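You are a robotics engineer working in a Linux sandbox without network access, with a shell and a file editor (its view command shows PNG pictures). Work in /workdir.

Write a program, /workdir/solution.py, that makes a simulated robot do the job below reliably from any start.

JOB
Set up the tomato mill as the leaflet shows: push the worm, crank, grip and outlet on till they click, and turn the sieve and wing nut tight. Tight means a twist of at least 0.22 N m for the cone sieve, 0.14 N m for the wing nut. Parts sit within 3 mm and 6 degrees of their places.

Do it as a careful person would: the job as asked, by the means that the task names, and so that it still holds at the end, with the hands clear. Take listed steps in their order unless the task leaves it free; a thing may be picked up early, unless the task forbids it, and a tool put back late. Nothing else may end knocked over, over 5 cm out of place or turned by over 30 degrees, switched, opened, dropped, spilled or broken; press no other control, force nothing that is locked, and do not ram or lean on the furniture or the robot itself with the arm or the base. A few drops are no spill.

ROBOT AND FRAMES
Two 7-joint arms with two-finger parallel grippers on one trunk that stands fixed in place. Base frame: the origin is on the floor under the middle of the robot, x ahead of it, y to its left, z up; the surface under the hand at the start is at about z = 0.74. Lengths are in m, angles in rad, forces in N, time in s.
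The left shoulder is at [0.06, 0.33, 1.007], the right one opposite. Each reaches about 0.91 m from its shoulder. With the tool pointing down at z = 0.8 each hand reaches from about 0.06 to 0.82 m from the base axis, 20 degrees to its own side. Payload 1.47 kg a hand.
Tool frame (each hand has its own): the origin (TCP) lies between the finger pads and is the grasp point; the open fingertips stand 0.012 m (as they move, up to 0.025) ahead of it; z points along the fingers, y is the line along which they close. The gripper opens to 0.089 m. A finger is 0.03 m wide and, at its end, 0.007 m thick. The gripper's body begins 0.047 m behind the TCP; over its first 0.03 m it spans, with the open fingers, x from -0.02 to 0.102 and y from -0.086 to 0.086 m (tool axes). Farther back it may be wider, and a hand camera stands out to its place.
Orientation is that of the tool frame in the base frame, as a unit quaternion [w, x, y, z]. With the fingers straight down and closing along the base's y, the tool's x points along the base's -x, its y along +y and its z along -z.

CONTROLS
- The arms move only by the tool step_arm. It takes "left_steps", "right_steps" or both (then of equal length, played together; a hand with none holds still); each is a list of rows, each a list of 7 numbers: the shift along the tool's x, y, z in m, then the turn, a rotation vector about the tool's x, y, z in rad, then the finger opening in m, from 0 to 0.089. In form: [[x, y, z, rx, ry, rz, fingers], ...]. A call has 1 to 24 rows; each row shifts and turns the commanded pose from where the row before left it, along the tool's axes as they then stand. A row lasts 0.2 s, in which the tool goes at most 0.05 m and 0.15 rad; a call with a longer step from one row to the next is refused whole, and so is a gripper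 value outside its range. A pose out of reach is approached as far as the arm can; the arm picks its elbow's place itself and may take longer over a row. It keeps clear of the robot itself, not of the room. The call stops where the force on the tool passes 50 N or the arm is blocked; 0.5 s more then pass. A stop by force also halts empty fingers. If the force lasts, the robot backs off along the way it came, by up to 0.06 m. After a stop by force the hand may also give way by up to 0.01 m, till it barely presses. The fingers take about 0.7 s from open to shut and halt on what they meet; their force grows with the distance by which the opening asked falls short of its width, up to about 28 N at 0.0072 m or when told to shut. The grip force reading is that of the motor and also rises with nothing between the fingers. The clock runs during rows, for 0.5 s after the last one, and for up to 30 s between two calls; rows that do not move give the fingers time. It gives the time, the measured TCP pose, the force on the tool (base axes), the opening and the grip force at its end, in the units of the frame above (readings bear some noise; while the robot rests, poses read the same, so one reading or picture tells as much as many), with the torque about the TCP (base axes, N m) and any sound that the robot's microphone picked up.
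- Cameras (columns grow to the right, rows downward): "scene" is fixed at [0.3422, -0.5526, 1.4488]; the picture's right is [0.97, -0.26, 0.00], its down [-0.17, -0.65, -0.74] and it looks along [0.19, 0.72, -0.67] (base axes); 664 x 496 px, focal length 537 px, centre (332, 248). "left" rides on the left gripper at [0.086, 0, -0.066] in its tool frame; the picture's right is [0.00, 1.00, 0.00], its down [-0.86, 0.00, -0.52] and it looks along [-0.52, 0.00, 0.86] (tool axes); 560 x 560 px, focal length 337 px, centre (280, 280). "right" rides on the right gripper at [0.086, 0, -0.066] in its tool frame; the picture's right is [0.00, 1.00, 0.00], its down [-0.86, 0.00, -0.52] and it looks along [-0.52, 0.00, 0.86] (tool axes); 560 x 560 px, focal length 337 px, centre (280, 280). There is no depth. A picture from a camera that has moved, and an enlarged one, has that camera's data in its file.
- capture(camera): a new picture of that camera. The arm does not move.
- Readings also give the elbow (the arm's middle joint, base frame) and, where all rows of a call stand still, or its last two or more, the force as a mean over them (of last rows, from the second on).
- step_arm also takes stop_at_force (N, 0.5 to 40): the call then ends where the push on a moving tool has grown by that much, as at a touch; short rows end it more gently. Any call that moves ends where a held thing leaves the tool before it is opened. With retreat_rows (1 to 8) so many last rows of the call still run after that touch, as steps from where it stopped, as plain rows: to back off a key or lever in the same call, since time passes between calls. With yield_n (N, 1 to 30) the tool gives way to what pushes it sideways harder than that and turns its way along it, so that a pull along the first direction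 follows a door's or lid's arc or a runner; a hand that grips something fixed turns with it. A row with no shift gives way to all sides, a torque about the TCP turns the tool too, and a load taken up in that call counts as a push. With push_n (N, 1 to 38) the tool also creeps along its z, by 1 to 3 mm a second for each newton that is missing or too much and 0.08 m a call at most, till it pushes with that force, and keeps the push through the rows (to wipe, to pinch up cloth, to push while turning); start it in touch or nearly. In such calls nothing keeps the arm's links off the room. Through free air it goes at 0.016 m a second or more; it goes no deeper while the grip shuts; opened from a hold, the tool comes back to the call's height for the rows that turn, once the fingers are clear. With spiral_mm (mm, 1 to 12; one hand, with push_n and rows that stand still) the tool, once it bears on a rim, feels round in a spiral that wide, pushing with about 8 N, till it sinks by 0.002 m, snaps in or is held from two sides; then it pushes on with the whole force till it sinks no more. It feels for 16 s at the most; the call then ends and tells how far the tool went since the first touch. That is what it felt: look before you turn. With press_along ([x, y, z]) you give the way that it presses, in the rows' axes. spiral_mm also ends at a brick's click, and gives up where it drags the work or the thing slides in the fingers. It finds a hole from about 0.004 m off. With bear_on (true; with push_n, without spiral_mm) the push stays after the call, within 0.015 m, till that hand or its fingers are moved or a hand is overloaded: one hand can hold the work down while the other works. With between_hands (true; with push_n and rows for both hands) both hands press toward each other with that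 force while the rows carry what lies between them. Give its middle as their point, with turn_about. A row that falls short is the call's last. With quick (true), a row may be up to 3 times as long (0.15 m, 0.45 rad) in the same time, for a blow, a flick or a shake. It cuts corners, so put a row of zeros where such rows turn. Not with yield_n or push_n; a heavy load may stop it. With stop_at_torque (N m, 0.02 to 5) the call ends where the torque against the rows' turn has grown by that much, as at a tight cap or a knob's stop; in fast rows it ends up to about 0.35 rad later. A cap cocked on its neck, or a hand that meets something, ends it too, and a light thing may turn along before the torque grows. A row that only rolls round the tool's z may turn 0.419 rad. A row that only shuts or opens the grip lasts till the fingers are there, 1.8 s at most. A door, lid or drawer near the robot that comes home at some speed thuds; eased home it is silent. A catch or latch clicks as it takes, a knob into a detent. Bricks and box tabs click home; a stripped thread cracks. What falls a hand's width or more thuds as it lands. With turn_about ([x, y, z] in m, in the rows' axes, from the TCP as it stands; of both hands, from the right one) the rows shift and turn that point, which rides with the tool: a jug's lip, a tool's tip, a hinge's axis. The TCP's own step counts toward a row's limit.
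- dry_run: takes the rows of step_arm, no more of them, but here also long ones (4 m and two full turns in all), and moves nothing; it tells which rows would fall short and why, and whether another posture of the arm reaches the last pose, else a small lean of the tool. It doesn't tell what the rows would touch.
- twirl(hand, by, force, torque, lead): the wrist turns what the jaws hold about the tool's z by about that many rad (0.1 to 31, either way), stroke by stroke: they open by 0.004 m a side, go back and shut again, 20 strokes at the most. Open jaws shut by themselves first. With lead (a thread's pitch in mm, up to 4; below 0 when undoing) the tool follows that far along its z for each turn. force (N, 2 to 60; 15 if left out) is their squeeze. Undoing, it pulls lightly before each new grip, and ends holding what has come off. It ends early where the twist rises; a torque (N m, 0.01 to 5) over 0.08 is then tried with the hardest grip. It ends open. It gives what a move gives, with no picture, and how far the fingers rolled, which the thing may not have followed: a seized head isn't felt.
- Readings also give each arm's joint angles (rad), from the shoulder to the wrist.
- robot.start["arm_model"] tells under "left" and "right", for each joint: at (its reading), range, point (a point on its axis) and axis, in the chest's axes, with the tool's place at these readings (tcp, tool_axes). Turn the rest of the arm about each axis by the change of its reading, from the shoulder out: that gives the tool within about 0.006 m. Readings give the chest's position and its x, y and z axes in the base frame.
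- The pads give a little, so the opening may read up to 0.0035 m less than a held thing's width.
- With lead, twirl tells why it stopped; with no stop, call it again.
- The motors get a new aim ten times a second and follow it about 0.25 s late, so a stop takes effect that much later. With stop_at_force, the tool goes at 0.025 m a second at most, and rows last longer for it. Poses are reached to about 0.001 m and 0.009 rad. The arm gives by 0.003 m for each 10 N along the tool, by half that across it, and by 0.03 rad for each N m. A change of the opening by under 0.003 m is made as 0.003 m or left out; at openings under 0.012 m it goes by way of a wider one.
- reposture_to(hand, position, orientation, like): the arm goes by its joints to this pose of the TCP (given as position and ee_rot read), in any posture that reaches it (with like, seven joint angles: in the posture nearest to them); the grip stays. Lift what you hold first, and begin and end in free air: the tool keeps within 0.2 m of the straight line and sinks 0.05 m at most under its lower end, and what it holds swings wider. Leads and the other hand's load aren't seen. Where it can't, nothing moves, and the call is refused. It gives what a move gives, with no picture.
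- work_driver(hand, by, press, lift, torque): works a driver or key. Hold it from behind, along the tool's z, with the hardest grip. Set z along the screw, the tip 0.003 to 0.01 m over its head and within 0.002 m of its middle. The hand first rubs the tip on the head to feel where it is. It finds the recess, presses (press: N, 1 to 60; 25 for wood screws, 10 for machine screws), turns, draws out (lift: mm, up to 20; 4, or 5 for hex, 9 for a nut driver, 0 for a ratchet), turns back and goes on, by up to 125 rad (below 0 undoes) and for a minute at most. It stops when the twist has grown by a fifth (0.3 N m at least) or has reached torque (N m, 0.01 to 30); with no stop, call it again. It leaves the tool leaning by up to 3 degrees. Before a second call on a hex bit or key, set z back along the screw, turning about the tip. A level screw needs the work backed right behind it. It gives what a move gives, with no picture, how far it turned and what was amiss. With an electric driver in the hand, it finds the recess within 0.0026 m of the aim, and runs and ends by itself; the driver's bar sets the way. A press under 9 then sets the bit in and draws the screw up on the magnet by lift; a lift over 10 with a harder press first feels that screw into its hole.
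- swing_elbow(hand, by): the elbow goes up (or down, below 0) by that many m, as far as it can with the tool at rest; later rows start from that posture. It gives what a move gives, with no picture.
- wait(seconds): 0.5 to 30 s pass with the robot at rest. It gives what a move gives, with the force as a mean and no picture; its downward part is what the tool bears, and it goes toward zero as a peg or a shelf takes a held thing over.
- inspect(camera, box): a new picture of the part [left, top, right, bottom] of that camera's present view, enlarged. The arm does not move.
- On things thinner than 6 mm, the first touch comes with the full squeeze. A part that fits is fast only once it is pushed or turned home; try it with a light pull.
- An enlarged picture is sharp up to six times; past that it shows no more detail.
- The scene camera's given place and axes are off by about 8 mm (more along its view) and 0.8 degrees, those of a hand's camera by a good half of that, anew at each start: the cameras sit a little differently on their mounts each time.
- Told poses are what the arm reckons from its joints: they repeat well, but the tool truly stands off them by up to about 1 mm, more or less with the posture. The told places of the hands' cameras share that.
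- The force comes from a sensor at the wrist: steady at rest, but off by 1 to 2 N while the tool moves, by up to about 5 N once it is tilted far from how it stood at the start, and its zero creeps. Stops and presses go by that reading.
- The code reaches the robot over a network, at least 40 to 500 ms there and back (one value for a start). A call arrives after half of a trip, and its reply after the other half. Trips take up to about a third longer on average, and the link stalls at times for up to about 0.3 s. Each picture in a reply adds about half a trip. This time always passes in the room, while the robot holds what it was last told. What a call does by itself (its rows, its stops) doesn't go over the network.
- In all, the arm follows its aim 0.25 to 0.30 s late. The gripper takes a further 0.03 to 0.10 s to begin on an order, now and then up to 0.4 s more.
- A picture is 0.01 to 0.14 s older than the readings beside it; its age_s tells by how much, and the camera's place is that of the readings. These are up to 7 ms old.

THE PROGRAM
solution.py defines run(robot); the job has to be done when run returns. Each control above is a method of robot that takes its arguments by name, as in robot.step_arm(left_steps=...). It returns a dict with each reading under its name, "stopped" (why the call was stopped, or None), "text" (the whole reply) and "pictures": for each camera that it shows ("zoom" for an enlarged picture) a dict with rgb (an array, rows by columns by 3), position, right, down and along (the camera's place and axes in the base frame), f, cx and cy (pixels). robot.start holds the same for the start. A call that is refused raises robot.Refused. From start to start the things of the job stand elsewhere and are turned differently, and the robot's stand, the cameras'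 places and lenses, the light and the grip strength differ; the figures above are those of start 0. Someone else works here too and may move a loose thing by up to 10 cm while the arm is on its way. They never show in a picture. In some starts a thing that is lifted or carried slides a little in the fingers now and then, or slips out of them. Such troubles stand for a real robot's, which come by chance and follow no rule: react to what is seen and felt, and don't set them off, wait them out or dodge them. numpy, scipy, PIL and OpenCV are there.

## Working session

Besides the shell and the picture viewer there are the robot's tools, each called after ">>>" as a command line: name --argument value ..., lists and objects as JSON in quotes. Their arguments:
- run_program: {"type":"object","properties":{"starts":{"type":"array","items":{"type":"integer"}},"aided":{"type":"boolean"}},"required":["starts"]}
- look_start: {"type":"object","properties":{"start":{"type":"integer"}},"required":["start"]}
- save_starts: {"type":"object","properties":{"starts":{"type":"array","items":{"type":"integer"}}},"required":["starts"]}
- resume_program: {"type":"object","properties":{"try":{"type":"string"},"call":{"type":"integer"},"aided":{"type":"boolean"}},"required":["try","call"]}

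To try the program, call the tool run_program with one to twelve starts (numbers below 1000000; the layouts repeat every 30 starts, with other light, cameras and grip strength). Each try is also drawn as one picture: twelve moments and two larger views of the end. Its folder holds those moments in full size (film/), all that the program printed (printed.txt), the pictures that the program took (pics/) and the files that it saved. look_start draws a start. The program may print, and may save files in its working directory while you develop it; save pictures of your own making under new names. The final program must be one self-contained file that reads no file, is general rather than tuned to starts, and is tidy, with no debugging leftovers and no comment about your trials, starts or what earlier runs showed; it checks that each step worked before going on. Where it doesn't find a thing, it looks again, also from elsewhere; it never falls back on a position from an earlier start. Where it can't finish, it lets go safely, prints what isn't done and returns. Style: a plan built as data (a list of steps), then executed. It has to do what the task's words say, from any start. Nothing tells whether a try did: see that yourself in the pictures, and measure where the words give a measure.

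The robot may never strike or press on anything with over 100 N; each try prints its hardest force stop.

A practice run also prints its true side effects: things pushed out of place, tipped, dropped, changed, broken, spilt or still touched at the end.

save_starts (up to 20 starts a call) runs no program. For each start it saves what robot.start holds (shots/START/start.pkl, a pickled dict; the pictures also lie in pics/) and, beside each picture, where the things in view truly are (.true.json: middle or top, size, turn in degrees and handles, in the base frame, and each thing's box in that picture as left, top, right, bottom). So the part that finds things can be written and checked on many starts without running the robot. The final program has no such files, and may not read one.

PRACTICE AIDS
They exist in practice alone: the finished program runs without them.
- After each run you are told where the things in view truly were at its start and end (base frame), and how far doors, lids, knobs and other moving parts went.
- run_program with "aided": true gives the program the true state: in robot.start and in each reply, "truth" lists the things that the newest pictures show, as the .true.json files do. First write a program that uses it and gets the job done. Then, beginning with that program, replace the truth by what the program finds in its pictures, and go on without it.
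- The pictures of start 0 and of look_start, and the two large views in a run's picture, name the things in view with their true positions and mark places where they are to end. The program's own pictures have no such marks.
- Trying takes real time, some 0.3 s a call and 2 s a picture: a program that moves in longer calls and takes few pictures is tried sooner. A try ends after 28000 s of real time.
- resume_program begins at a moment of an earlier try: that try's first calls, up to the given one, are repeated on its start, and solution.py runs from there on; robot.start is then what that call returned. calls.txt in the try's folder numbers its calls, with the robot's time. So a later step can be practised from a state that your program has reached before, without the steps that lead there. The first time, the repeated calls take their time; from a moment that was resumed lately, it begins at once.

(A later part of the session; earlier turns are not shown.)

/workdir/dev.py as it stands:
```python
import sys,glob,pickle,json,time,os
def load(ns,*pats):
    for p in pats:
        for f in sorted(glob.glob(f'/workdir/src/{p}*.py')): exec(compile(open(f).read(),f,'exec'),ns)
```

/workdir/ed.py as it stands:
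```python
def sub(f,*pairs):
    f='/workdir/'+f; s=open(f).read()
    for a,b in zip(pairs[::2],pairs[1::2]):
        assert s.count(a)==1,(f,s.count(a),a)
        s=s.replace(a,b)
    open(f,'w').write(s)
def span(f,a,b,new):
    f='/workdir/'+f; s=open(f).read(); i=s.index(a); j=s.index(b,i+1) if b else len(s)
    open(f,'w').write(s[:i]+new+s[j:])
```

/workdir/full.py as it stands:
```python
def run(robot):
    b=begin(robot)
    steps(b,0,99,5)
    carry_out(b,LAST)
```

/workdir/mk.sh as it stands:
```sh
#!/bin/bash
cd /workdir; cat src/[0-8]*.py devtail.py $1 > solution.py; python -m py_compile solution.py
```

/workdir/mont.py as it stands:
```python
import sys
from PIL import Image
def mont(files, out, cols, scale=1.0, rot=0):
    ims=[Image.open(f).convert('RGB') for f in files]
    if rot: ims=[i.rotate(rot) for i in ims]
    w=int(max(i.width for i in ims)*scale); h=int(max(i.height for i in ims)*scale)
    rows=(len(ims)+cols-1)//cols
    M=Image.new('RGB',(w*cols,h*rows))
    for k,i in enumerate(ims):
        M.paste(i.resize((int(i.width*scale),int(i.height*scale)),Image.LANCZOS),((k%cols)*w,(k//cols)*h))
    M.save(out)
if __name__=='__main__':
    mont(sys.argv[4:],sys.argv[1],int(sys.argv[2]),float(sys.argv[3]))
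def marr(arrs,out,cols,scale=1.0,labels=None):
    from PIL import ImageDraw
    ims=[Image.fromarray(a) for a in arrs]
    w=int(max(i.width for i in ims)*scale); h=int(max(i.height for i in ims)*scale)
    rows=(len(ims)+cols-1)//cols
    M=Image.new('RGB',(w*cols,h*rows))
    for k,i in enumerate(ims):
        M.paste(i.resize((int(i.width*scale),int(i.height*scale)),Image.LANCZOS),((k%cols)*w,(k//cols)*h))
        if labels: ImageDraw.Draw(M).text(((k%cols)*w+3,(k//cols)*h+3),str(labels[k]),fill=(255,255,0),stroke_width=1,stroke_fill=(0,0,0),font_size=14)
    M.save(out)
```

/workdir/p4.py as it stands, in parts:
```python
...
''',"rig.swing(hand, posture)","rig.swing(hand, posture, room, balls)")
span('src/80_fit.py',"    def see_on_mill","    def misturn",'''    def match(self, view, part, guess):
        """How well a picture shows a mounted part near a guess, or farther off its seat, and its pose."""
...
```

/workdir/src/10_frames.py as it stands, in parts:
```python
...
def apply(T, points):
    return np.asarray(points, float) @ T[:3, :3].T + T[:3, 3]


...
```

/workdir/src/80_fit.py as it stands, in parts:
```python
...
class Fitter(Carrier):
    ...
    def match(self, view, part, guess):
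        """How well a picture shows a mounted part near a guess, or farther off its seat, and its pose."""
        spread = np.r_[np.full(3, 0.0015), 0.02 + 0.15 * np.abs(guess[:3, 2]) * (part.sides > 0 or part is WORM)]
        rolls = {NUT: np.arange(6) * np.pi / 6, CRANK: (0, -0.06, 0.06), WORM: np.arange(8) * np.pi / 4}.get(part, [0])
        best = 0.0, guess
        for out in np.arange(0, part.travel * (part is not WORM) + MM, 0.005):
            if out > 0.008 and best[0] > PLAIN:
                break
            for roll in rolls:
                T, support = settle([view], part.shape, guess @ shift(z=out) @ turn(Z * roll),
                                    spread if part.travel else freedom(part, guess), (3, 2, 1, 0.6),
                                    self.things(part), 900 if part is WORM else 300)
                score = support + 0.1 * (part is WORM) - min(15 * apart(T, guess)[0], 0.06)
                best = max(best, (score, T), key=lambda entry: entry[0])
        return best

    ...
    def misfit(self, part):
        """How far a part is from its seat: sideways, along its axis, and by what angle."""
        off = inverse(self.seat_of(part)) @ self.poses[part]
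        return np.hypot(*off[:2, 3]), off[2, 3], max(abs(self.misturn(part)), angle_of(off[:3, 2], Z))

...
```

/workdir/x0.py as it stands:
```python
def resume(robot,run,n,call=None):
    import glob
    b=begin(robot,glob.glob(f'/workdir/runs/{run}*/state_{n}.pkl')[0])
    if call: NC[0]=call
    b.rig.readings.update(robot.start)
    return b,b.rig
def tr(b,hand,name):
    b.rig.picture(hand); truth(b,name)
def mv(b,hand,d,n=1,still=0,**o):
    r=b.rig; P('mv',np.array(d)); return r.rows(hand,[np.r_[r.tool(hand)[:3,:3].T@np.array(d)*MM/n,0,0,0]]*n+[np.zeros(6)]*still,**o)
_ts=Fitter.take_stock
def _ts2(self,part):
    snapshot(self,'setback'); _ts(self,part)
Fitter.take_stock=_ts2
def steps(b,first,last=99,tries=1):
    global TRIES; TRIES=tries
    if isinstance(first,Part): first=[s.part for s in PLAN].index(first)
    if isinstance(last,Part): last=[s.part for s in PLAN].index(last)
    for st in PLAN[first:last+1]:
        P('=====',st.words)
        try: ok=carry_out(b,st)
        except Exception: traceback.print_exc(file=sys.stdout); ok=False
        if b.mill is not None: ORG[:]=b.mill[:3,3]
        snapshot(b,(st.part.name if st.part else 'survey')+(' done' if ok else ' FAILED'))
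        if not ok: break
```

```bash
cd /workdir && ./lg 049_start1 230 | sed -n '/> lead_on (crank/,/crank done/p' | grep -v "reposture\|wait\|close_look\|glance\|line_up" | cut -c1-190 | sed -e 's/\(push_n: [0-9]*\.[0-9]\)[0-9]*/\1/' | sed -n '5,34p';  ./lg 049_start3 230 | sed -n '/> tighten (wing/,/nut done/p' | grep -E "twist|at_torque" | sed -e 's/{[^}]*}//' | tail -18 | cut -c1-150; python mont.py v/m1.png 3 0.8 runs/049_start3/381_on_wingnut.jpg runs/049_start3/172_on_worm.jpg runs/049_start3/152_on_worm.jpg
```

```text
[179] TRUTH mill crank [ -1.46 -88.07 -46. ] yaw 142.0 tilt 92 {}
[179] < best_way ((. . . . . . . . . . . .) . ((. .) (. .) (. .)) (crank)) Way(0.14 left w25 tilt90 at [ -1. -63. 0.] z [-0.04 0.02 -1. ]) cpu 0.2
 182 t=334.1 l p=[ 1.61 -83.12 72.95] F=[-0.4 -0.1 0. ] M=[ 0.01 -0.08 -0.03] g=41.3/0.0 
 183 t=335.0 l p=[ 1.31 -83.02 60.25] F=[-0.1 -0.1 0. ] M=[ 0.01 -0.03 -0.02] g=41.3/0.0 
 184 t=337.6 l {stop_at_force: 5} p=[ 0.21 -82.01 12.45] F=[0. 0.1 0.2] M=[-0.03 -0.02 -0.02] g=41.3/0.0 
 185 t=338.6 l p=[ 0.21 -82.01 12.55] F=[-0.3 0.1 0.4] M=[-0.02 -0.03 -0.02] g=24.8/27.8 
[186] load crank 0.6509646552944329 change in tool [-0.77 0.03 0.63 0.18 0.21 -0.13] middle [ -2.17 -87.03 -45.56]
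[186] TRUTH mill crank [ -1.46 -88.07 -46. ] yaw 142.0 tilt 92 {}
 187 t=340.1 l p=[ -0.44 -81.49 13.3 ] F=[-1. -0.8 0.8] M=[-0.04 -0.03 -0.02] g=24.8/28.6 
[187] > slide (left . . .)
 188 t=341.6 l {stop_at_force: 4} p=[ -0.25 -76.29 13.5 ] F=[-2.8 -1.5 0.3] M=[-0.07 -0.04 0. ] g=24.8/27.9 
 189 t=343.9 l {push_n: 5.1, yield_n: 2} p=[ -0.35 -75.79 13.6 ] F=[ 0.5 -4.9 0.1] M=[-0.02 -0.02 0.08] g=24.8/27.1 
[189] < slide (left . . .) True cpu 0.0
[189] > click (crank)
 190 t=345.9 l {push_n: 8.1, yield_n: 2} p=[ -0.55 -75.59 13.5 ] F=[ 1.3 -8.3 0.3] M=[-0.01 -0.05 -0.06] g=24.8/27.9 
 191 t=348.0 l {push_n: 12.1, yield_n: 2} p=[ -0.85 -75.39 13.6 ] F=[ -0.7 -11.6 0. ] M=[-0.06 -0.11 0.01] g=24.8/27.7 
 192 t=350.0 l {push_n: 16.1, yield_n: 2} p=[ -1.25 -75.39 14.1 ] F=[ 0.9 -16.2 -0.2] M=[-0.2 -0.08 0.05] g=24.8/27.6 
 193 t=352.1 l {push_n: 20.1, yield_n: 2} p=[ -0.95 -72.79 14.2 ] F=[ 1.7 -18.6 0.1] M=[-0.3 -0.04 0. ] g=24.8/28.2 
 194 t=354.1 l {push_n: 24.1, yield_n: 2} p=[ -1.05 -70.69 14.4 ] F=[ 2.2 -24.4 0.1] M=[-0.14 -0.02 0.04] g=24.8/27.2 
 195 t=356.2 l {push_n: 28.1, yield_n: 2} p=[ -1.05 -70.39 14.5 ] F=[ 0.4 -27. 0.1] M=[-0.17 0.04 0.04] g=24.8/28.1 
 196 t=358.2 l {push_n: 32.1, yield_n: 2} p=[ -1.05 -70.29 14.7 ] F=[ 1.9 -31.9 0. ] M=[-0.22 -0.11 -0.08] g=24.8/27.8 
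 197 t=360.9 l {push_n: 1.1, yield_n: 2} p=[ -0.05 -70.69 14. ] F=[-0.6 -1.1 0.1] M=[-0.01 -0.03 -0.08] g=24.8/28.4 
 198 t=362.0 l p=[ 0.55 -71.59 13.9 ] F=[-0.3 0. 0.3] M=[-0.02 -0.06 -0.02] g=37.2/0.1 
 199 t=363.9 l p=[ 0.98 -66.68 74.1 ] F=[-0.3 0. -0.4] M=[-0.02 -0.07 -0.02] g=37.2/0.1 
[200] on mill crank 0.65 208 [ 1.03 -0.54 1.28] tilt 0.3 roll 0.0 middle [ -0.27 -82.83 -45.89]
[200] TRUTH mill crank [ 0.54 -83.07 -45. ] yaw 143.0 tilt 90 {}
[200] < best_way ((. . . . . . . .) . ((. .) (. .)) (crank worm)) Way(0.16 left w11 tilt70 at [ -0. -58. -1.] z [-0. 0.34 -0.94]) cpu 0.3
 201 t=365.8 l p=[ 1.03 -67.17 73.91] F=[-0.1 0.1 -0.2] M=[-0.04 -0.04 -0.02] g=11.2/0.0 
 205 t=370.5 l p=[ -0.69 -117.95 13.89] F=[0. 0.1 0.1] M=[-0.03 -0.02 -0.04] g=11.2/0.1 
 206 t=373.6 l {stop_at_force: 5} p=[ -0.81 -100.65 14.7 ] F=[ 0.5 -1.2 -0.1] M=[-0.04 -0.03 -0.03] g=10.8/0.2 STOP | stopped in row 13 (left hand): dF
 343 t=617.0 r  p=[ -0.09 -106.87 9.57] F=[ 0.9 -3. -1.9] M=[0.17 0.05 0.12] g=19.6/27.5 
[343] twist -0.059
[344] twist -0.068
 350 t=630.2 r  p=[ 0.01 -106.77 9.27] F=[-3.6 -5.3 0.6] M=[0.18 0.04 0.15] g=19.6/28.2 
[350] twist -0.007
[351] twist -0.048
 357 t=645.8 r  p=[ -4.78 -106.77 7.26] F=[-1.9 -4.7 -0.1] M=[ 0.21 -0.02 0.25] g=19.6/28.3 
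 358 t=651.2 r  p=[ -0.49 -106.37 9.06] F=[-3.8 -6.3 1.1] M=[0.07 0.04 0.34] g=19.6/28.1 
[358] twist -0.006
[359] twist -0.046
 365 t=666.4 r  p=[ -5.09 -107.57 8.36] F=[-3.6 -6. 0.6] M=[ 0.12 -0.22 0.45] g=19.6/27.8 
 366 t=669.5 r  p=[ -2.99 -107.47 8.66] F=[ 0. -1. -1.6] M=[ 0.2 -0.2 0.05] g=20.4/27.7 STOP | stopped in row 13 (right hand): the torque grew by the 
[366] twist 0.205
[367] twist 0.028
 370 t=681.5 r  p=[ -3.68 -106.47 6.06] F=[ 1.6 -4.4 -5.2] M=[ 0.05 -0.19 0.09] g=19.6/27.5 
 371 t=684.3 r  p=[ -2.48 -105.87 6.96] F=[ 1.3 -2.1 -1.9] M=[ 0.17 -0.02 0.12] g=19.6/27.9 STOP | stopped in row 11 (right hand): the torque grew by 
[371] twist 0.015
[372] twist -0.046
```

View /workdir/v/m1.png

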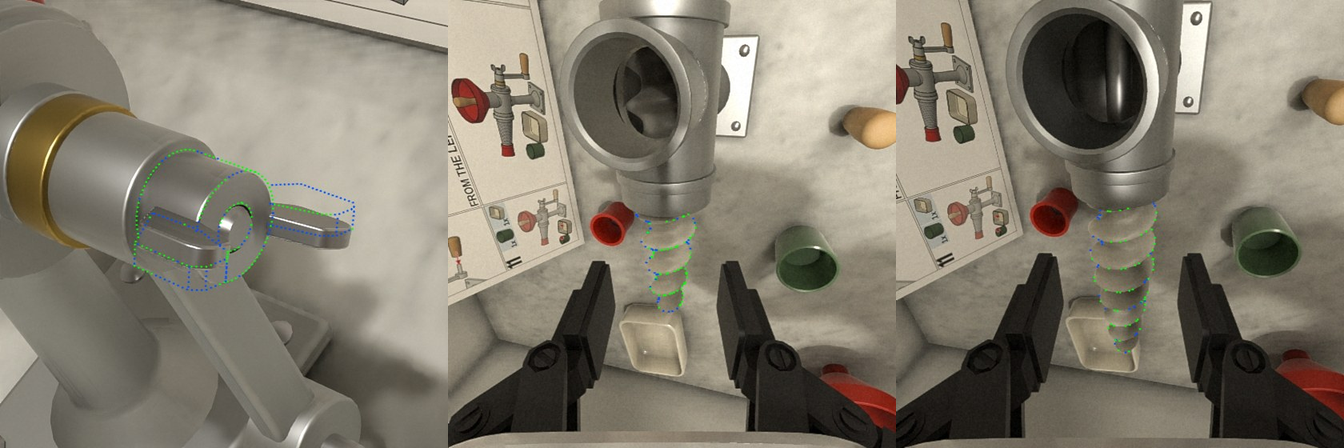

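```bash
cd /workdir && python - <<'E'
from ed import *
sub('src/80_fit.py',"NUT: np.arange(6) * np.pi / 6","NUT: np.arange(12) * np.pi / 12",
'''        return np.hypot(*off[:2, 3]), off[2, 3], max(''','''        x, y, z = apply(off, Z * part.shape.middle) - Z * part.shape.middle
        return np.hypot(x, y), z, max(''')
E
./mk.sh "x0.py full.py"
```

```text
(no output)
```

>>> run_program --starts '[4,5,6,7,8,9]' --aided true

```text
start 4: the program ran to its end; ended at 561 s after 366 calls; force stops 0; side effects: tm grip is still touched; picture: runs/054_start4/film.png
truly, at the start (base frame, m): brass bush middle [0.47, -0.087, 0.745], turned -148.0 degrees; red hopper middle [0.324, 0.423, 0.778], turned -119.0 degrees; beech pusher middle [0.424, 0.042, 0.796], turned -106.0 degrees; sauce dish middle [0.483, 0.405, 0.758], turned 165.0 degrees; skin cup middle [0.606, 0.173, 0.763], turned 67.0 degrees; white worm middle [0.291, 0.142, 0.766], turned 90.0 degrees; cone sieve middle [0.481, 0.256, 0.794], turned -28.0 degrees; skin outlet middle [0.568, 0.265, 0.759], turned 141.0 degrees; mill crank middle [0.331, -0.046, 0.752], turned -3.0 degrees; wing nut middle [0.604, -0.19, 0.753], turned 64.0 degrees; crank grip middle [0.404, 0.162, 0.768], turned 75.0 degrees; worm rest middle [0.291, 0.131, 0.751], turned -90.0 degrees; oak stave middle [0.445, -0.249, 0.801], turned -180.0 degrees; oak stave middle [0.485, -0.249, 0.801], turned -180.0 degrees; oak stave middle [0.525, -0.249, 0.801], turned -180.0 degrees; oak stave middle [0.445, -0.301, 0.801], turned -180.0 degrees
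truly, at the end (base frame, m): brass bush middle [0.55, -0.032, 0.87], turned 0.0 degrees; red hopper middle [0.324, 0.423, 0.778], turned -119.0 degrees; beech pusher middle [0.424, 0.042, 0.796], turned -106.0 degrees; sauce dish middle [0.483, 0.405, 0.758], turned 165.0 degrees; skin cup middle [0.606, 0.173, 0.763], turned 67.0 degrees; white worm middle [0.55, 0.044, 0.87], turned -180.0 degrees; cone sieve middle [0.481, 0.256, 0.794], turned -28.0 degrees; skin outlet middle [0.568, 0.265, 0.759], turned 141.0 degrees; mill crank middle [0.548, -0.062, 0.825], turned 180.0 degrees; wing nut middle [0.55, -0.07, 0.87], turned -180.0 degrees; crank grip middle [0.404, 0.162, 0.808], turned 75.0 degrees; worm rest middle [0.291, 0.131, 0.751], turned -91.0 degrees; oak stave middle [0.445, -0.301, 0.801], turned -180.0 degrees; oak stave middle [0.445, -0.249, 0.801], turned -180.0 degrees; oak stave middle [0.485, -0.301, 0.801], turned -180.0 degrees; oak stave middle [0.485, -0.249, 0.801], turned -180.0 degrees

start 5: the program ran to its end; ended at 1055 s after 596 calls; force stops 0; side effects: none; picture: runs/054_start5/film.png
truly, at the start (base frame, m): brass bush middle [0.587, -0.171, 0.745], turned 88.0 degrees; red hopper middle [0.32, 0.389, 0.778], turned -95.0 degrees; beech pusher middle [0.404, 0.044, 0.796], turned 82.0 degrees; sauce dish middle [0.472, 0.408, 0.758], turned -137.0 degrees; skin cup middle [0.502, 0.141, 0.763], turned -156.0 degrees; white worm middle [0.257, 0.149, 0.766], turned 97.0 degrees; cone sieve middle [0.442, 0.239, 0.794], turned 71.0 degrees; skin outlet middle [0.397, 0.152, 0.759], turned -92.0 degrees; mill crank middle [0.278, -0.054, 0.752], turned -4.0 degrees; wing nut middle [0.372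, -0.044, 0.753], turned -88.0 degrees; crank grip middle [0.558, -0.048, 0.768], turned 70.0 degrees; oak stave middle [0.395, -0.249, 0.801], turned -180.0 degrees; oak stave middle [0.435, -0.249, 0.801], turned -180.0 degrees; oak stave middle [0.475, -0.249, 0.801], turned -180.0 degrees; oak stave middle [0.515, -0.249, 0.801], turned -180.0 degrees; oak stave middle [0.395, -0.301, 0.801], turned -180.0 degrees
truly, at the end (base frame, m): brass bush middle [0.5, -0.032, 0.87], turned 0.0 degrees; red hopper middle [0.501, 0.02, 0.945], turned 147.0 degrees; beech pusher middle [0.501, 0.02, 0.958], turned 68.0 degrees; sauce dish middle [0.472, 0.408, 0.758], turned -137.0 degrees; skin cup middle [0.5, 0.207, 0.763], turned -110.0 degrees; cone sieve middle [0.5, 0.121, 0.87], turned -180.0 degrees; skin outlet middle [0.5, 0.184, 0.87], turned 0.0 degrees; mill crank middle [0.5, -0.062, 0.825], turned 1.0 degrees; wing nut middle [0.5, -0.07, 0.87], turned -180.0 degrees; crank grip middle [0.501, -0.086, 0.78], turned 0.0 degrees; worm rest middle [0.259, 0.139, 0.751], turned -83.0 degrees; oak stave middle [0.395, -0.301, 0.801], turned -180.0 degrees; tomato mill leaflet middle [0.727, 0.034, 0.873], turned -93.0 degrees; oak stave middle [0.395, -0.249, 0.801], turned -180.0 degrees; oak stave middle [0.435, -0.301, 0.801], turned -180.0 degrees; oak stave middle [0.435, -0.249, 0.801], turned -180.0 degrees

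start 6: the program ran to its end; ended at 381 s after 208 calls; force stops 0; side effects: none; picture: runs/054_start6/film.png
truly, at the start (base frame, m): brass bush middle [0.477, 0.034, 0.745], turned 161.0 degrees; red hopper middle [0.469, 0.563, 0.778], turned 122.0 degrees; beech pusher middle [0.801, 0.198, 0.796], turned 42.0 degrees; sauce dish middle [0.755, 0.472, 0.758], turned -89.0 degrees; skin cup middle [0.607, 0.45, 0.763], turned 110.0 degrees; white worm middle [0.498, 0.344, 0.766], turned 72.0 degrees; cone sieve middle [0.622, 0.36, 0.794], turned -86.0 degrees; skin outlet middle [0.666, 0.271, 0.759], turned -22.0 degrees; mill crank middle [0.5, 0.134, 0.752], turned 5.0 degrees; wing nut middle [0.609, 0.123, 0.753], turned -91.0 degrees; crank grip middle [0.596, 0.201, 0.768], turned -72.0 degrees; oak stave middle [0.595, -0.099, 0.801], turned -180.0 degrees; oak stave middle [0.595, -0.151, 0.801], turned -180.0 degrees; oak stave middle [0.635, -0.099, 0.801], turned -180.0 degrees; oak stave middle [0.635, -0.151, 0.801], turned -180.0 degrees; strainer disc middle [0.49, -0.115, 0.752], turned 90.0 degrees
truly, at the end (base frame, m): brass bush middle [0.7, 0.118, 0.87], turned -180.0 degrees; red hopper middle [0.469, 0.563, 0.778], turned 122.0 degrees; beech pusher middle [0.801, 0.198, 0.796], turned 42.0 degrees; sauce dish middle [0.755, 0.472, 0.758], turned -89.0 degrees; skin cup middle [0.607, 0.45, 0.763], turned 110.0 degrees; white worm middle [0.7, 0.194, 0.87], turned -180.0 degrees; cone sieve middle [0.622, 0.36, 0.794], turned -86.0 degrees; skin outlet middle [0.666, 0.271, 0.759], turned -22.0 degrees; mill crank middle [0.7, 0.088, 0.825], turned 0.0 degrees; wing nut middle [0.7, 0.077, 0.87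], turned -180.0 degrees; crank grip middle [0.596, 0.201, 0.768], turned -72.0 degrees; oak spacer middle [0.475, -0.22, 0.755], turned 90.0 degrees; oak stave middle [0.595, -0.151, 0.801], turned -180.0 degrees; worm rest middle [0.494, 0.335, 0.751], turned -109.0 degrees; oak stave middle [0.595, -0.099, 0.801], turned -180.0 degrees; strainer disc middle [0.49, -0.115, 0.752], turned 90.0 degrees

start 7: the program ran to its end; ended at 1004 s after 581 calls; force stops 4, the hardest at 70 N; side effects: none; picture: runs/054_start7/film.png
truly, at the start (base frame, m): brass bush middle [0.446, -0.123, 0.745], turned -7.0 degrees; red hopper middle [0.506, 0.422, 0.778], turned -13.0 degrees; beech pusher middle [0.591, -0.01, 0.796], turned -75.0 degrees; sauce dish middle [0.679, 0.249, 0.758], turned -96.0 degrees; skin cup middle [0.703, 0.136, 0.763], turned 84.0 degrees; white worm middle [0.419, 0.148, 0.766], turned 89.0 degrees; cone sieve middle [0.542, 0.295, 0.794], turned 162.0 degrees; skin outlet middle [0.764, 0.054, 0.759], turned 105.0 degrees; mill crank middle [0.434, -0.057, 0.752], turned 4.0 degrees; wing nut middle [0.575, 0.164, 0.753], turned -23.0 degrees; crank grip middle [0.53, -0.096, 0.768], turned 110.0 degrees; worm rest middle [0.419, 0.138, 0.751], turned -91.0 degrees; oak stave middle [0.545, -0.249, 0.801], turned -180.0 degrees; oak stave middle [0.545, -0.301, 0.801], turned -180.0 degrees; oak stave middle [0.585, -0.249, 0.801], turned -180.0 degrees; strainer disc middle [0.44, -0.265, 0.752], turned 90.0 degrees
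truly, at the end (base frame, m): brass bush middle [0.65, -0.032, 0.87], turned 0.0 degrees; red hopper middle [0.651, 0.019, 0.945], turned -147.0 degrees; beech pusher middle [0.651, 0.019, 0.958], turned -90.0 degrees; sauce dish middle [0.649, 0.122, 0.758], turned 90.0 degrees; skin cup middle [0.65, 0.206, 0.763], turned 70.0 degrees; cone sieve middle [0.65, 0.121, 0.87], turned 0.0 degrees; skin outlet middle [0.65, 0.184, 0.87], turned 178.0 degrees; mill crank middle [0.65, -0.062, 0.825], turned 98.0 degrees; wing nut middle [0.65, -0.07, 0.87], turned 0.0 degrees; crank grip middle [0.65, -0.086, 0.78], turned 0.0 degrees; oak stave middle [0.545, -0.249, 0.801], turned -180.0 degrees; oak stave middle [0.545, -0.301, 0.801], turned -180.0 degrees; strainer disc middle [0.44, -0.265, 0.752], turned 90.0 degrees; oak spacer middle [0.425, -0.37, 0.755], turned 90.0 degrees; oak stave middle [0.585, -0.249, 0.801], turned -180.0 degrees; oak stave middle [0.585, -0.301, 0.801], turned -180.0 degrees

start 8: the program ran to its end; ended at 465 s after 272 calls; force stops 0; side effects: none; picture: runs/054_start8/film.png
truly, at the start (base frame, m): brass bush middle [0.545, 0.126, 0.745], turned 122.0 degrees; red hopper middle [0.481, 0.574, 0.778], turned 148.0 degrees; beech pusher middle [0.709, 0.318, 0.796], turned -84.0 degrees; sauce dish middle [0.76, 0.572, 0.758], turned -93.0 degrees; skin cup middle [0.758, 0.446, 0.763], turned 172.0 degrees; white worm middle [0.466, 0.294, 0.766], turned 100.0 degrees; cone sieve middle [0.594, 0.381, 0.794], turned 19.0 degrees; skin outlet middle [0.765, 0.255, 0.759], turned 167.0 degrees; mill crank middle [0.584, 0.042, 0.752], turned -20.0 degrees; wing nut middle [0.569, 0.212, 0.753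], turned -104.0 degrees; crank grip middle [0.634, 0.148, 0.768], turned -146.0 degrees; worm rest middle [0.468, 0.283, 0.751], turned -80.0 degrees
truly, at the end (base frame, m): brass bush middle [0.7, 0.118, 0.87], turned 0.0 degrees; red hopper middle [0.481, 0.574, 0.778], turned 148.0 degrees; beech pusher middle [0.47, 0.008, 0.796], turned -144.0 degrees; sauce dish middle [0.76, 0.572, 0.758], turned -93.0 degrees; skin cup middle [0.758, 0.446, 0.763], turned 172.0 degrees; white worm middle [0.7, 0.194, 0.87], turned -180.0 degrees; cone sieve middle [0.594, 0.381, 0.794], turned 19.0 degrees; skin outlet middle [0.765, 0.255, 0.759], turned 167.0 degrees; mill crank middle [0.7, 0.088, 0.825], turned 1.0 degrees; wing nut middle [0.7, 0.076, 0.87], turned -180.0 degrees; crank grip middle [0.634, 0.148, 0.768], turned -146.0 degrees; oak stave middle [0.595, -0.099, 0.801], turned -180.0 degrees; oak stave middle [0.595, -0.151, 0.801], turned -180.0 degrees; oak spacer middle [0.475, -0.22, 0.755], turned 90.0 degrees; strainer disc middle [0.49, -0.115, 0.752], turned 90.0 degrees; oak stave middle [0.635, -0.099, 0.801], turned -180.0 degrees

start 9: the program ran to its end; ended at 607 s after 352 calls; force stops 0; side effects: none; picture: runs/054_start9/film.png
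truly, at the start (base frame, m): brass bush middle [0.393, -0.044, 0.745], turned 61.0 degrees; red hopper middle [0.447, 0.393, 0.778], turned 103.0 degrees; beech pusher middle [0.579, 0.097, 0.796], turned -146.0 degrees; sauce dish middle [0.694, 0.375, 0.758], turned -66.0 degrees; skin cup middle [0.406, 0.168, 0.763], turned 85.0 degrees; white worm middle [0.311, 0.196, 0.766], turned 99.0 degrees; cone sieve middle [0.573, 0.249, 0.794], turned 30.0 degrees; skin outlet middle [0.462, -0.002, 0.759], turned 179.0 degrees; mill crank middle [0.362, -0.134, 0.752], turned 30.0 degrees; wing nut middle [0.251, -0.099, 0.753], turned 60.0 degrees; crank grip middle [0.565, -0.099, 0.768], turned 36.0 degrees; oak stave middle [0.445, -0.249, 0.801], turned -180.0 degrees; oak stave middle [0.485, -0.249, 0.801], turned -180.0 degrees; oak stave middle [0.445, -0.301, 0.801], turned -180.0 degrees; oak stave middle [0.525, -0.249, 0.801], turned -180.0 degrees; oak stave middle [0.485, -0.301, 0.801], turned -180.0 degrees
truly, at the end (base frame, m): brass bush middle [0.55, -0.032, 0.87], turned 0.0 degrees; red hopper middle [0.447, 0.393, 0.778], turned 103.0 degrees; beech pusher middle [0.579, 0.097, 0.796], turned -146.0 degrees; sauce dish middle [0.694, 0.375, 0.758], turned -66.0 degrees; skin cup middle [0.406, 0.168, 0.763], turned 85.0 degrees; white worm middle [0.55, 0.044, 0.87], turned -180.0 degrees; cone sieve middle [0.573, 0.249, 0.794], turned 30.0 degrees; skin outlet middle [0.462, -0.002, 0.759], turned 179.0 degrees; mill crank middle [0.55, -0.062, 0.825], turned 178.0 degrees; wing nut middle [0.55, -0.07, 0.87], turned -180.0 degrees; crank grip middle [0.55, -0.086, 0.78], turned -180.0 degrees; oak stave middle [0.445, -0.301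, 0.801], turned -180.0 degrees; oak stave middle [0.445, -0.249, 0.801], turned -180.0 degrees; oak stave middle [0.485, -0.301, 0.801], turned -180.0 degrees; oak stave middle [0.485, -0.249, 0.801], turned -180.0 degrees; oak stave middle [0.525, -0.301, 0.801], turned -180.0 degrees
```

```bash
cd /workdir; ./ov
```

```text
## 054_start4
[ 42] survey 198/46; [ 90] worm 359/53; slide the bush on the shaft: the fingers did not close on the bush
slide the bush on the shaft: a part has been moved
slide the bush on the shaft: the right arm stopped on its way: stopped (right hand): the held thing left the tool; the commanded pose is now the measured one
[160] bush 542/61; [210] crank 699/68; [299] wing nut 1010/75; push the grip on till it clicks: the fingers did not close on the grip
push the grip on till it clicks: the fingers did not close on the grip
[340] REFUSED reposture_to was refused: it found no way there; nothing moved
[340] REFUSED reposture_to was refused: it found no way there; nothing moved
[340] REFUSED reposture_to was refused: it found no way there; nothing moved
push the grip on till it clicks: reposture_to was refused: it found no way there; nothing moved
[341] REFUSED reposture_to was refused: it found no way there; nothing moved
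[341] REFUSED reposture_to was refused: it found no way there; nothing moved
[341] REFUSED reposture_to was refused: it found no way there; nothing moved
push the grip on till it clicks: reposture_to was refused: it found no way there; nothing moved
[342] REFUSED reposture_to was refused: it found no way there; nothing moved
[342] REFUSED reposture_to was refused: it found no way there; nothing moved
[342] REFUSED reposture_to was refused: it found no way there; nothing moved
push the grip on till it clicks: reposture_to was refused: it found no way there; nothing moved
[342] grip FAILED real 1161s cpu 124s
[342] REFUSED reposture_to was refused: it found no way there; nothing moved
[342] REFUSED reposture_to was refused: it found no way there; nothing moved
[342] REFUSED reposture_to was refused: it found no way there; nothing moved
take the hands clear: reposture_to was refused: it found no way there; nothing moved
[342] REFUSED reposture_to was refused: it found no way there; nothing moved
[342] REFUSED reposture_to was refused: it found no way there; nothing moved
[342] REFUSED reposture_to was refused: it found no way there; nothing moved
take the hands clear: reposture_to was refused: it found no way there; nothing moved
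[342] REFUSED reposture_to was refused: it found no way there; nothing moved
[342] REFUSED reposture_to was refused: it found no way there; nothing moved
[342] REFUSED reposture_to was refused: it found no way there; nothing moved
take the hands clear: reposture_to was refused: it found no way there; nothing moved
[342] REFUSED reposture_to was refused: it found no way there; nothing moved
[342] REFUSED reposture_to was refused: it found no way there; nothing moved
[342] REFUSED reposture_to was refused: it found no way there; nothing moved
take the hands clear: reposture_to was refused: it found no way there; nothing moved
[342] REFUSED reposture_to was refused: it found no way there; nothing moved
[342] REFUSED reposture_to was refused: it found no way there; nothing moved
[342] REFUSED reposture_to was refused: it found no way there; nothing moved
take the hands clear: reposture_to was refused: it found no way there; nothing moved
## 054_start5
[ 40] survey 191/43; [ 89] worm 363/51; slide the bush on the shaft: the bush would not go on as it sat in the fingers
[163] bush 604/62; [252] crank 886/80; [352] wing nut 1162/88; [406] grip 1336/106; [460] sieve 1509/111; [498] outlet 1607/117; [524] hopper 1670/122; [550] pusher 1752/129; [564] REFUSED reposture_to was refused: it found no way there; nothing moved
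[565] REFUSED reposture_to was refused: it found no way there; nothing moved
[566] REFUSED reposture_to was refused: it found no way there; nothing moved
[566] REFUSED reposture_to was refused: it found no way there; nothing moved
set the cup under the outlet: reposture_to was refused: it found no way there; nothing moved
[581] cup 1838/133; [582] REFUSED reposture_to was refused: it found no way there; nothing moved
set the dish under the sieve: reposture_to was refused: it found no way there; nothing moved
[582] REFUSED reposture_to was refused: it found no way there; nothing moved
set the dish under the sieve: reposture_to was refused: it found no way there; nothing moved
[582] REFUSED reposture_to was refused: it found no way there; nothing moved
set the dish under the sieve: reposture_to was refused: it found no way there; nothing moved
[582] REFUSED reposture_to was refused: it found no way there; nothing moved
set the dish under the sieve: reposture_to was refused: it found no way there; nothing moved
[582] REFUSED reposture_to was refused: it found no way there; nothing moved
set the dish under the sieve: reposture_to was refused: it found no way there; nothing moved
[582] dish FAILED real 1852s cpu 138s
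[582] REFUSED reposture_to was refused: it found no way there; nothing moved
take the hands clear: reposture_to was refused: it found no way there; nothing moved
[582] REFUSED reposture_to was refused: it found no way there; nothing moved
take the hands clear: reposture_to was refused: it found no way there; nothing moved
[582] REFUSED reposture_to was refused: it found no way there; nothing moved
take the hands clear: reposture_to was refused: it found no way there; nothing moved
[582] REFUSED reposture_to was refused: it found no way there; nothing moved
take the hands clear: reposture_to was refused: it found no way there; nothing moved
[582] REFUSED reposture_to was refused: it found no way there; nothing moved
take the hands clear: reposture_to was refused: it found no way there; nothing moved
## 054_start6
[ 37] survey 182/43; [ 82] worm 332/48; [108] bush 419/51; [171] crank 648/58; turn the wing nut tight: no hand can turn the wing nut
turn the wing nut tight: no hand can turn the wing nut
turn the wing nut tight: no hand can turn the wing nut
turn the wing nut tight: no hand can turn the wing nut
turn the wing nut tight: no hand can turn the wing nut
[206] wing nut FAILED real 734s cpu 69s
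## 054_start7
[ 42] survey 212/43; [ 88] worm 376/50; [116] bush 468/53; [165] crank 636/61; [249] wing nut 951/67; [260] REFUSED reposture_to was refused: it found no way there; nothing moved
[297] grip 1112/81; [358] sieve 1276/85; push the outlet on till it clicks: the left arm stopped on its way: stopped (left hand): the force on the tool passed its limit at 53 N (the readings are from after the s
push the outlet on till it clicks: the left arm stopped on its way: stopped (left hand): the force on the tool passed its limit at 62 N (the readings are from after the s
push the outlet on till it clicks: the left arm stopped on its way: stopped (left hand): the force on the tool passed its limit at 52 N (the readings are from after the s
push the outlet on till it clicks: the left arm stopped on its way: stopped (left hand): the force on the tool passed its limit at 70 N (the readings are from after the s
[438] outlet 1516/112; [460] hopper 1574/116; [486] pusher 1647/123; [545] cup 1809/141; [574] dish 1887/145; [577] cup 1890/146;
## 054_start8
[ 47] survey 211/44; [113] worm 441/60; slide the bush on the shaft: the bush would not go on as it sat in the fingers
[170] bush 619/67; [238] crank 851/73; turn the wing nut tight: no hand can turn the wing nut
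turn the wing nut tight: no hand can turn the wing nut
turn the wing nut tight: no hand can turn the wing nut
turn the wing nut tight: no hand can turn the wing nut
turn the wing nut tight: no hand can turn the wing nut
[270] wing nut FAILED real 963s cpu 85s
## 054_start9
[ 51] survey 236/52; [101] worm 388/57; [126] bush 462/60; [192] crank 680/77; [224] REFUSED reposture_to was refused: it found no way there; nothing moved
[296] wing nut 1040/91; [348] grip 1172/109; turn the sieve tight: no hand can bring the sieve to its place
turn the sieve tight: no hand can bring the sieve to its place
turn the sieve tight: no hand can bring the sieve to its place
turn the sieve tight: no hand can bring the sieve to its place
turn the sieve tight: no hand can bring the sieve to its place
[348] sieve FAILED real 1327s cpu 263s
```

```bash
cd /workdir && ls && wc -l src/*.py && cat mk.sh && cat x0.py full.py devtail.py off.py
```

```text
__pycache__
armv.py
ba.py
c1.py
c2.py
c3.py
cal.pkl
d1.py
d2.py
d3.py
dev.py
devtail.py
df.py
dims.py
dv.py
e1.py
e2.py
e3.py
e4.py
ed.py
full.py
kin.py
lf.py
lg
lib0.py
mills.pkl
mk.sh
mont.py
off.py
ortho.py
ov
p1.py
p2.py
p3.py
p4.py
pics
prof.py
ref0.pkl
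runs
sh
shots
solution.py
src
src_bak1
start0
surv.pkl
t1.py
t10.py
t11.py
t12.py
t13.py
t14.py
t15.py
t16.py
t2.py
t3.py
t4.py
t5.py
t6.py
t7.py
t8.py
t9.py
v
x0.py
    14 src/00_head.py
    69 src/10_frames.py
   121 src/20_shapes.py
   126 src/25_parts.py
    32 src/27_hand.py
   146 src/30_fit.py
   169 src/32_find.py
    55 src/40_chain.py
   107 src/42_body.py
   148 src/44_room.py
    84 src/46_grasps.py
   134 src/50_rig.py
   112 src/55_bench.py
   133 src/60_look.py
   352 src/70_carry.py
   250 src/80_fit.py
    47 src/85_plan.py
     6 src/90_run.py
  2105 total
#!/bin/bash
cd /workdir; cat src/[0-8]*.py devtail.py $1 > solution.py; python -m py_compile solution.py
def resume(robot,run,n,call=None):
    import glob
    b=begin(robot,glob.glob(f'/workdir/runs/{run}*/state_{n}.pkl')[0])
    if call: NC[0]=call
    b.rig.readings.update(robot.start)
    return b,b.rig
def tr(b,hand,name):
    b.rig.picture(hand); truth(b,name)
def mv(b,hand,d,n=1,still=0,**o):
    r=b.rig; P('mv',np.array(d)); return r.rows(hand,[np.r_[r.tool(hand)[:3,:3].T@np.array(d)*MM/n,0,0,0]]*n+[np.zeros(6)]*still,**o)
_ts=Fitter.take_stock
def _ts2(self,part):
    snapshot(self,'setback'); _ts(self,part)
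Fitter.take_stock=_ts2
def steps(b,first,last=99,tries=1):
    global TRIES; TRIES=tries
    if isinstance(first,Part): first=[s.part for s in PLAN].index(first)
    if isinstance(last,Part): last=[s.part for s in PLAN].index(last)
    for st in PLAN[first:last+1]:
        P('=====',st.words)
        try: ok=carry_out(b,st)
        except Exception: traceback.print_exc(file=sys.stdout); ok=False
        if b.mill is not None: ORG[:]=b.mill[:3,3]
        snapshot(b,(st.part.name if st.part else 'survey')+(' done' if ok else ' FAILED'))
        if not ok: break
def run(robot):
    b=begin(robot)
    steps(b,0,99,5)
    carry_out(b,LAST)
# ======== development harness
import sys,pickle,time,traceback,types
from PIL import Image
NC=[0]; T00=time.time()
def P(*a): print(f'[{NC[0]:3d}]',*a)
_call=Rig.call
def _logged(self,control,**kw):
    t=time.time()
    try: r=_call(self,control,**kw)
    except Setback as e: P('REFUSED',e); raise
    NC[0]+=1
    if VERB and control not in('capture','inspect'):
        h=kw.get('hand') or next((h for h in HANDS if h+'_steps' in kw),None) or getattr(self,'_h','left'); self._h=h
        o={k:v for k,v in kw.items() if k not in('hand','position','orientation','like','left_steps','right_steps')}
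        extra=''
        if 'like' in kw: extra='dq %.2f'%np.abs(self.joints(h)-kw['like']).max()+f' like={np.array(kw["like"])} q={self.joints(h)}'
        snd=[l for l in r['text'].split('\n') if not l.startswith(('t:','left_','right_','chest','truth'))]
        print(f'    {NC[0]} t={r["t"]} {control} {h[0]} {o or ""} p={(self.tool(h)[:3,3]-ORG)*1000} F={self.force(h)} M={self.torque(h)} g={self.gap(h)*1000:.1f}/{r[h+"_gripper_force"]} {extra} {"STOP" if r["stopped"] else ""} {" | ".join(snd)[:700]}')
    return r
Rig.call=_logged
_pic=Rig.picture; META=[]
def _pic2(self,hand,*a,**k):
    v=_pic(self,hand,*a,**k)
    if v is not None:
        META.append(dict(n=NC[0],hand=hand,eye=dict(v.eye.__dict__),gap=v.gap,told=v.told,f=v.f,centre=v.centre)); pickle.dump(META,open('meta.pkl','wb')); self.last=v
    return v
Rig.picture=_pic2
VERB=True; ORG=np.zeros(3)
def draw(v,shape,T,im=None,things=(),n=400):
    im=v.rgb.copy() if im is None else im
    s=Sight(v,shape,lambda x:inverse(v.camera)@T,v.cover(things),n); _,px,n,c=s.trace(0); su=s.support(0)
    for p,k in zip(px,su): cv2.circle(im,tuple(np.round(p*16).astype(int).tolist()),10,(0,255,0) if k>0.4 else (0,80,255),-1,cv2.LINE_AA,4)
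    return im
def saveim(im,name): Image.fromarray(im).save(f'{NC[0]:03d}_{name}.jpg',quality=88)
BYNAME={p.name:p for p in PARTS}
def snapshot(b,tag):
    shapes={id(v):k for k,v in globals().items() if isinstance(v,Shape)}
    r=b.rig
    pickle.dump(dict(n=NC[0],start=START[0],eyes={h:e.__dict__ for h,e in r.eyes.items()},asked=r.asked,trim=r.trim,readings={k:v for k,v in r.readings.items() if k!='pictures'},mill=b.mill,fixtures=[(shapes[id(s)],T) for s,T in b.fixtures],poses={p.name:T for p,T in b.poses.items()},held={h:(v[0].name,)+tuple(v[1:]) for h,v in b.held.items()},mounted=[p.name for p in getattr(b,'mounted',[])],homes=b.homes,clicked=r.clicked),open(f'state_{NC[0]}.pkl','wb')); P('SNAPSHOT',tag,f'real {time.time()-T00:.0f}s cpu {time.process_time():.0f}s')
START=[None]
def begin(robot,state=None,cls=None):
    sys.stdout=open('log.txt','w',buffering=1); np.set_printoptions(precision=2,suppress=True,linewidth=220)
    cls=cls or globals().get('Fitter',Lookout)
    if state is None:
        START[0]={k:v for k,v in robot.start.items()}; return cls(Rig(robot))
    S=pickle.load(open(state,'rb')); START[0]=S['start']; NC[0]=S['n']
    rig=Rig(types.SimpleNamespace(start=S['start'])); rig.robot=robot; [rig.eyes[h].__dict__.update(S['eyes'][h]) for h in HANDS]; rig.asked,rig.trim=S['asked'],S['trim']; rig.readings=S['readings']
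    b=cls(rig); b.mill=S['mill']; b.fixtures=[(globals()[k],T) for k,T in S['fixtures']]; b.poses={BYNAME[k]:T for k,T in S['poses'].items()}; b.held={h:(BYNAME[v[0]],)+v[1:] for h,v in S['held'].items()}; b.mounted=[BYNAME[k] for k in S['mounted']]
    ORG[:]=b.mill[:3,3]; b.floor=TABLE; b.homes=S.get('homes',{}); rig.clicked=S.get('clicked',False)
    return b
def rel(b,T,ref=np.eye(4)):
    R=b.mill@ref; return np.r_[(b.mill[:3,:3].T@(T[:3,3]-R[:3,3]))*1000,np.degrees(Rotation.from_matrix(T[:3,:3]@R[:3,:3].T).as_rotvec())]
_cl=Lookout.close_look
def _cl2(self,hand,part,guess):
    s,T=_cl(self,hand,part,guess); r=self.rig
    P('close_look',hand,part.name,round(float(s),2),(apply(T,part.shape.middle))*1000,'moved',np.array(apart(T,guess))*(1000,57.3))
    if 'zoom' in r.readings['pictures']: saveim(draw(View(r.readings['pictures']['zoom'],r.eyes[hand],r.gap(hand)),part.shape,T,things=self.things(part)),'look_'+part.name.replace(' ',''))
    return s,T
Lookout.close_look=_cl2
def truth(b,name):
    for t in (b.rig.readings.get('truth') or {}).get('things',[]) if isinstance(b.rig.readings.get('truth'),dict) else b.rig.readings.get('truth') or []:
        if t['name'].endswith(name): P('TRUTH',t['name'],(np.array(t['centre'])-ORG)*1000,'yaw',t['yaw'],'tilt',t['tilt'],{k:v for k,v in t.items() if k not in('name','centre','size','yaw','tilt','foot_top_z','box')})
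def shot(b,hand,name,point=None,radius=None):
    v=b.rig.picture(hand,point,radius)
    if v is not None: saveim(v.rgb,name)
    return v
def scene(b,name,p=(0,0,0),r=0.12):
    c=START[0]['pictures']['scene']; d=apply(b.mill,p)-c['position']; z=d@c['along']; u,v=c['cx']+c['f']*(d@c['right'])/z,c['cy']+c['f']*(d@c['down'])/z; h=r*c['f']/z
    saveim(b.rig.call('inspect',camera='scene',box=[int(u-h),int(v-h*.75),int(u+h),int(v+h*.75)])['pictures']['zoom']['rgb'],name); META.append(None)
_ll=Carrier.look_at_load
def _ll2(self,hand,*a,**k):
    part,T0=self.held[hand]; s=_ll(self,hand,*a,**k); v=self.rig.last
    if hand in self.held:
        T=self.held[hand][1]; P('load',part.name,s,'change in tool',untwist(T@inverse(T0))*np.repeat((1000,57.3),3),'middle',(apply(v.tool@T,part.shape.middle)-ORG)*1000)
        saveim(draw(v,part.shape,v.tool@T),'load_'+part.name.replace(' ','')); truth(self,part.name)
    return s
Carrier.look_at_load=_ll2

def _desc(a):
    if isinstance(a,Part): return a.name
    if isinstance(a,Way): return 'Way(inf)' if not np.isfinite(a.cost) else 'Way(%.2f %s w%.0f tilt%.0f at %s z %s)'%(a.cost,a.hand,a.grasp.width*1000,np.degrees(angle_of(-a.grasp.tool[:3,2],Z)),np.round((a.place[:3,3]-ORG)*1000),a.tools[0][:3,2])
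    if isinstance(a,(tuple,list)): return '('+' '.join(map(_desc,a))+')'
    if isinstance(a,(str,bool,np.bool_)) or a is None: return str(a)
    return '.'
def _trace(cls,name,enter=True):
    f=getattr(cls,name)
    def g(self,*a,**k):
        t=time.process_time()
        if enter: P('>',name,_desc(a)[:80])
        out=f(self,*a,**k)
        if not enter or out is not None: P('<',name,_desc(a)[:60],_desc(out),'cpu %.1f'%(time.process_time()-t))
        return out
    setattr(cls,name,g)
for _n in 'set_aside pick put_down line_up slide put_on lead_on true_up click tighten check search'.split(): _trace(Fitter,_n)
for _n in 'handling best_way glance'.split(): _trace(Fitter,_n,False)
_som=Fitter.see_on_mill
def _som2(self,part):
    try: _som(self,part)
    finally:
        v=self.rig.last; T=self.poses.get(part,self.seat_of(part)); s=Sight(v,part.shape,lambda x:inverse(v.camera)@T,v.cover(self.things(part)),300).support(0); off=inverse(self.seat_of(part))@T
        P('on mill',part.name,'%.2f'%(s.sum()/(len(s)+10)),len(s),off[:3,3]*1000,'tilt %.1f roll %.1f'%(np.degrees(angle_of(off[:3,2],Z)),np.degrees(roll_of(off))),'middle',(apply(T,part.shape.middle)-ORG)*1000); truth(self,part.name)
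        saveim(draw(v,part.shape,T,things=self.things(part)),'on_'+part.name.replace(' ',''))
Fitter.see_on_mill=_som2
_tw=Rig.twisting
def _tw2(self,h,T):
    t=_tw(self,h,T); P('twist %.3f'%t); return t
Rig.twisting=_tw2
import os; os.environ['OMP_NUM_THREADS']='1'
from dev import *
load(globals(),'[0-8]')
exec(open('/workdir/devtail.py').read()); exec(open('/workdir/x0.py').read())
from mont import marr
def state(run,n):
    so=sys.stdout; cwd=os.getcwd(); os.chdir('/tmp'); b=begin(None,glob.glob(f'/workdir/runs/{run}*/state_{n}.pkl')[0]); sys.stdout=so; os.chdir(cwd); return b
```

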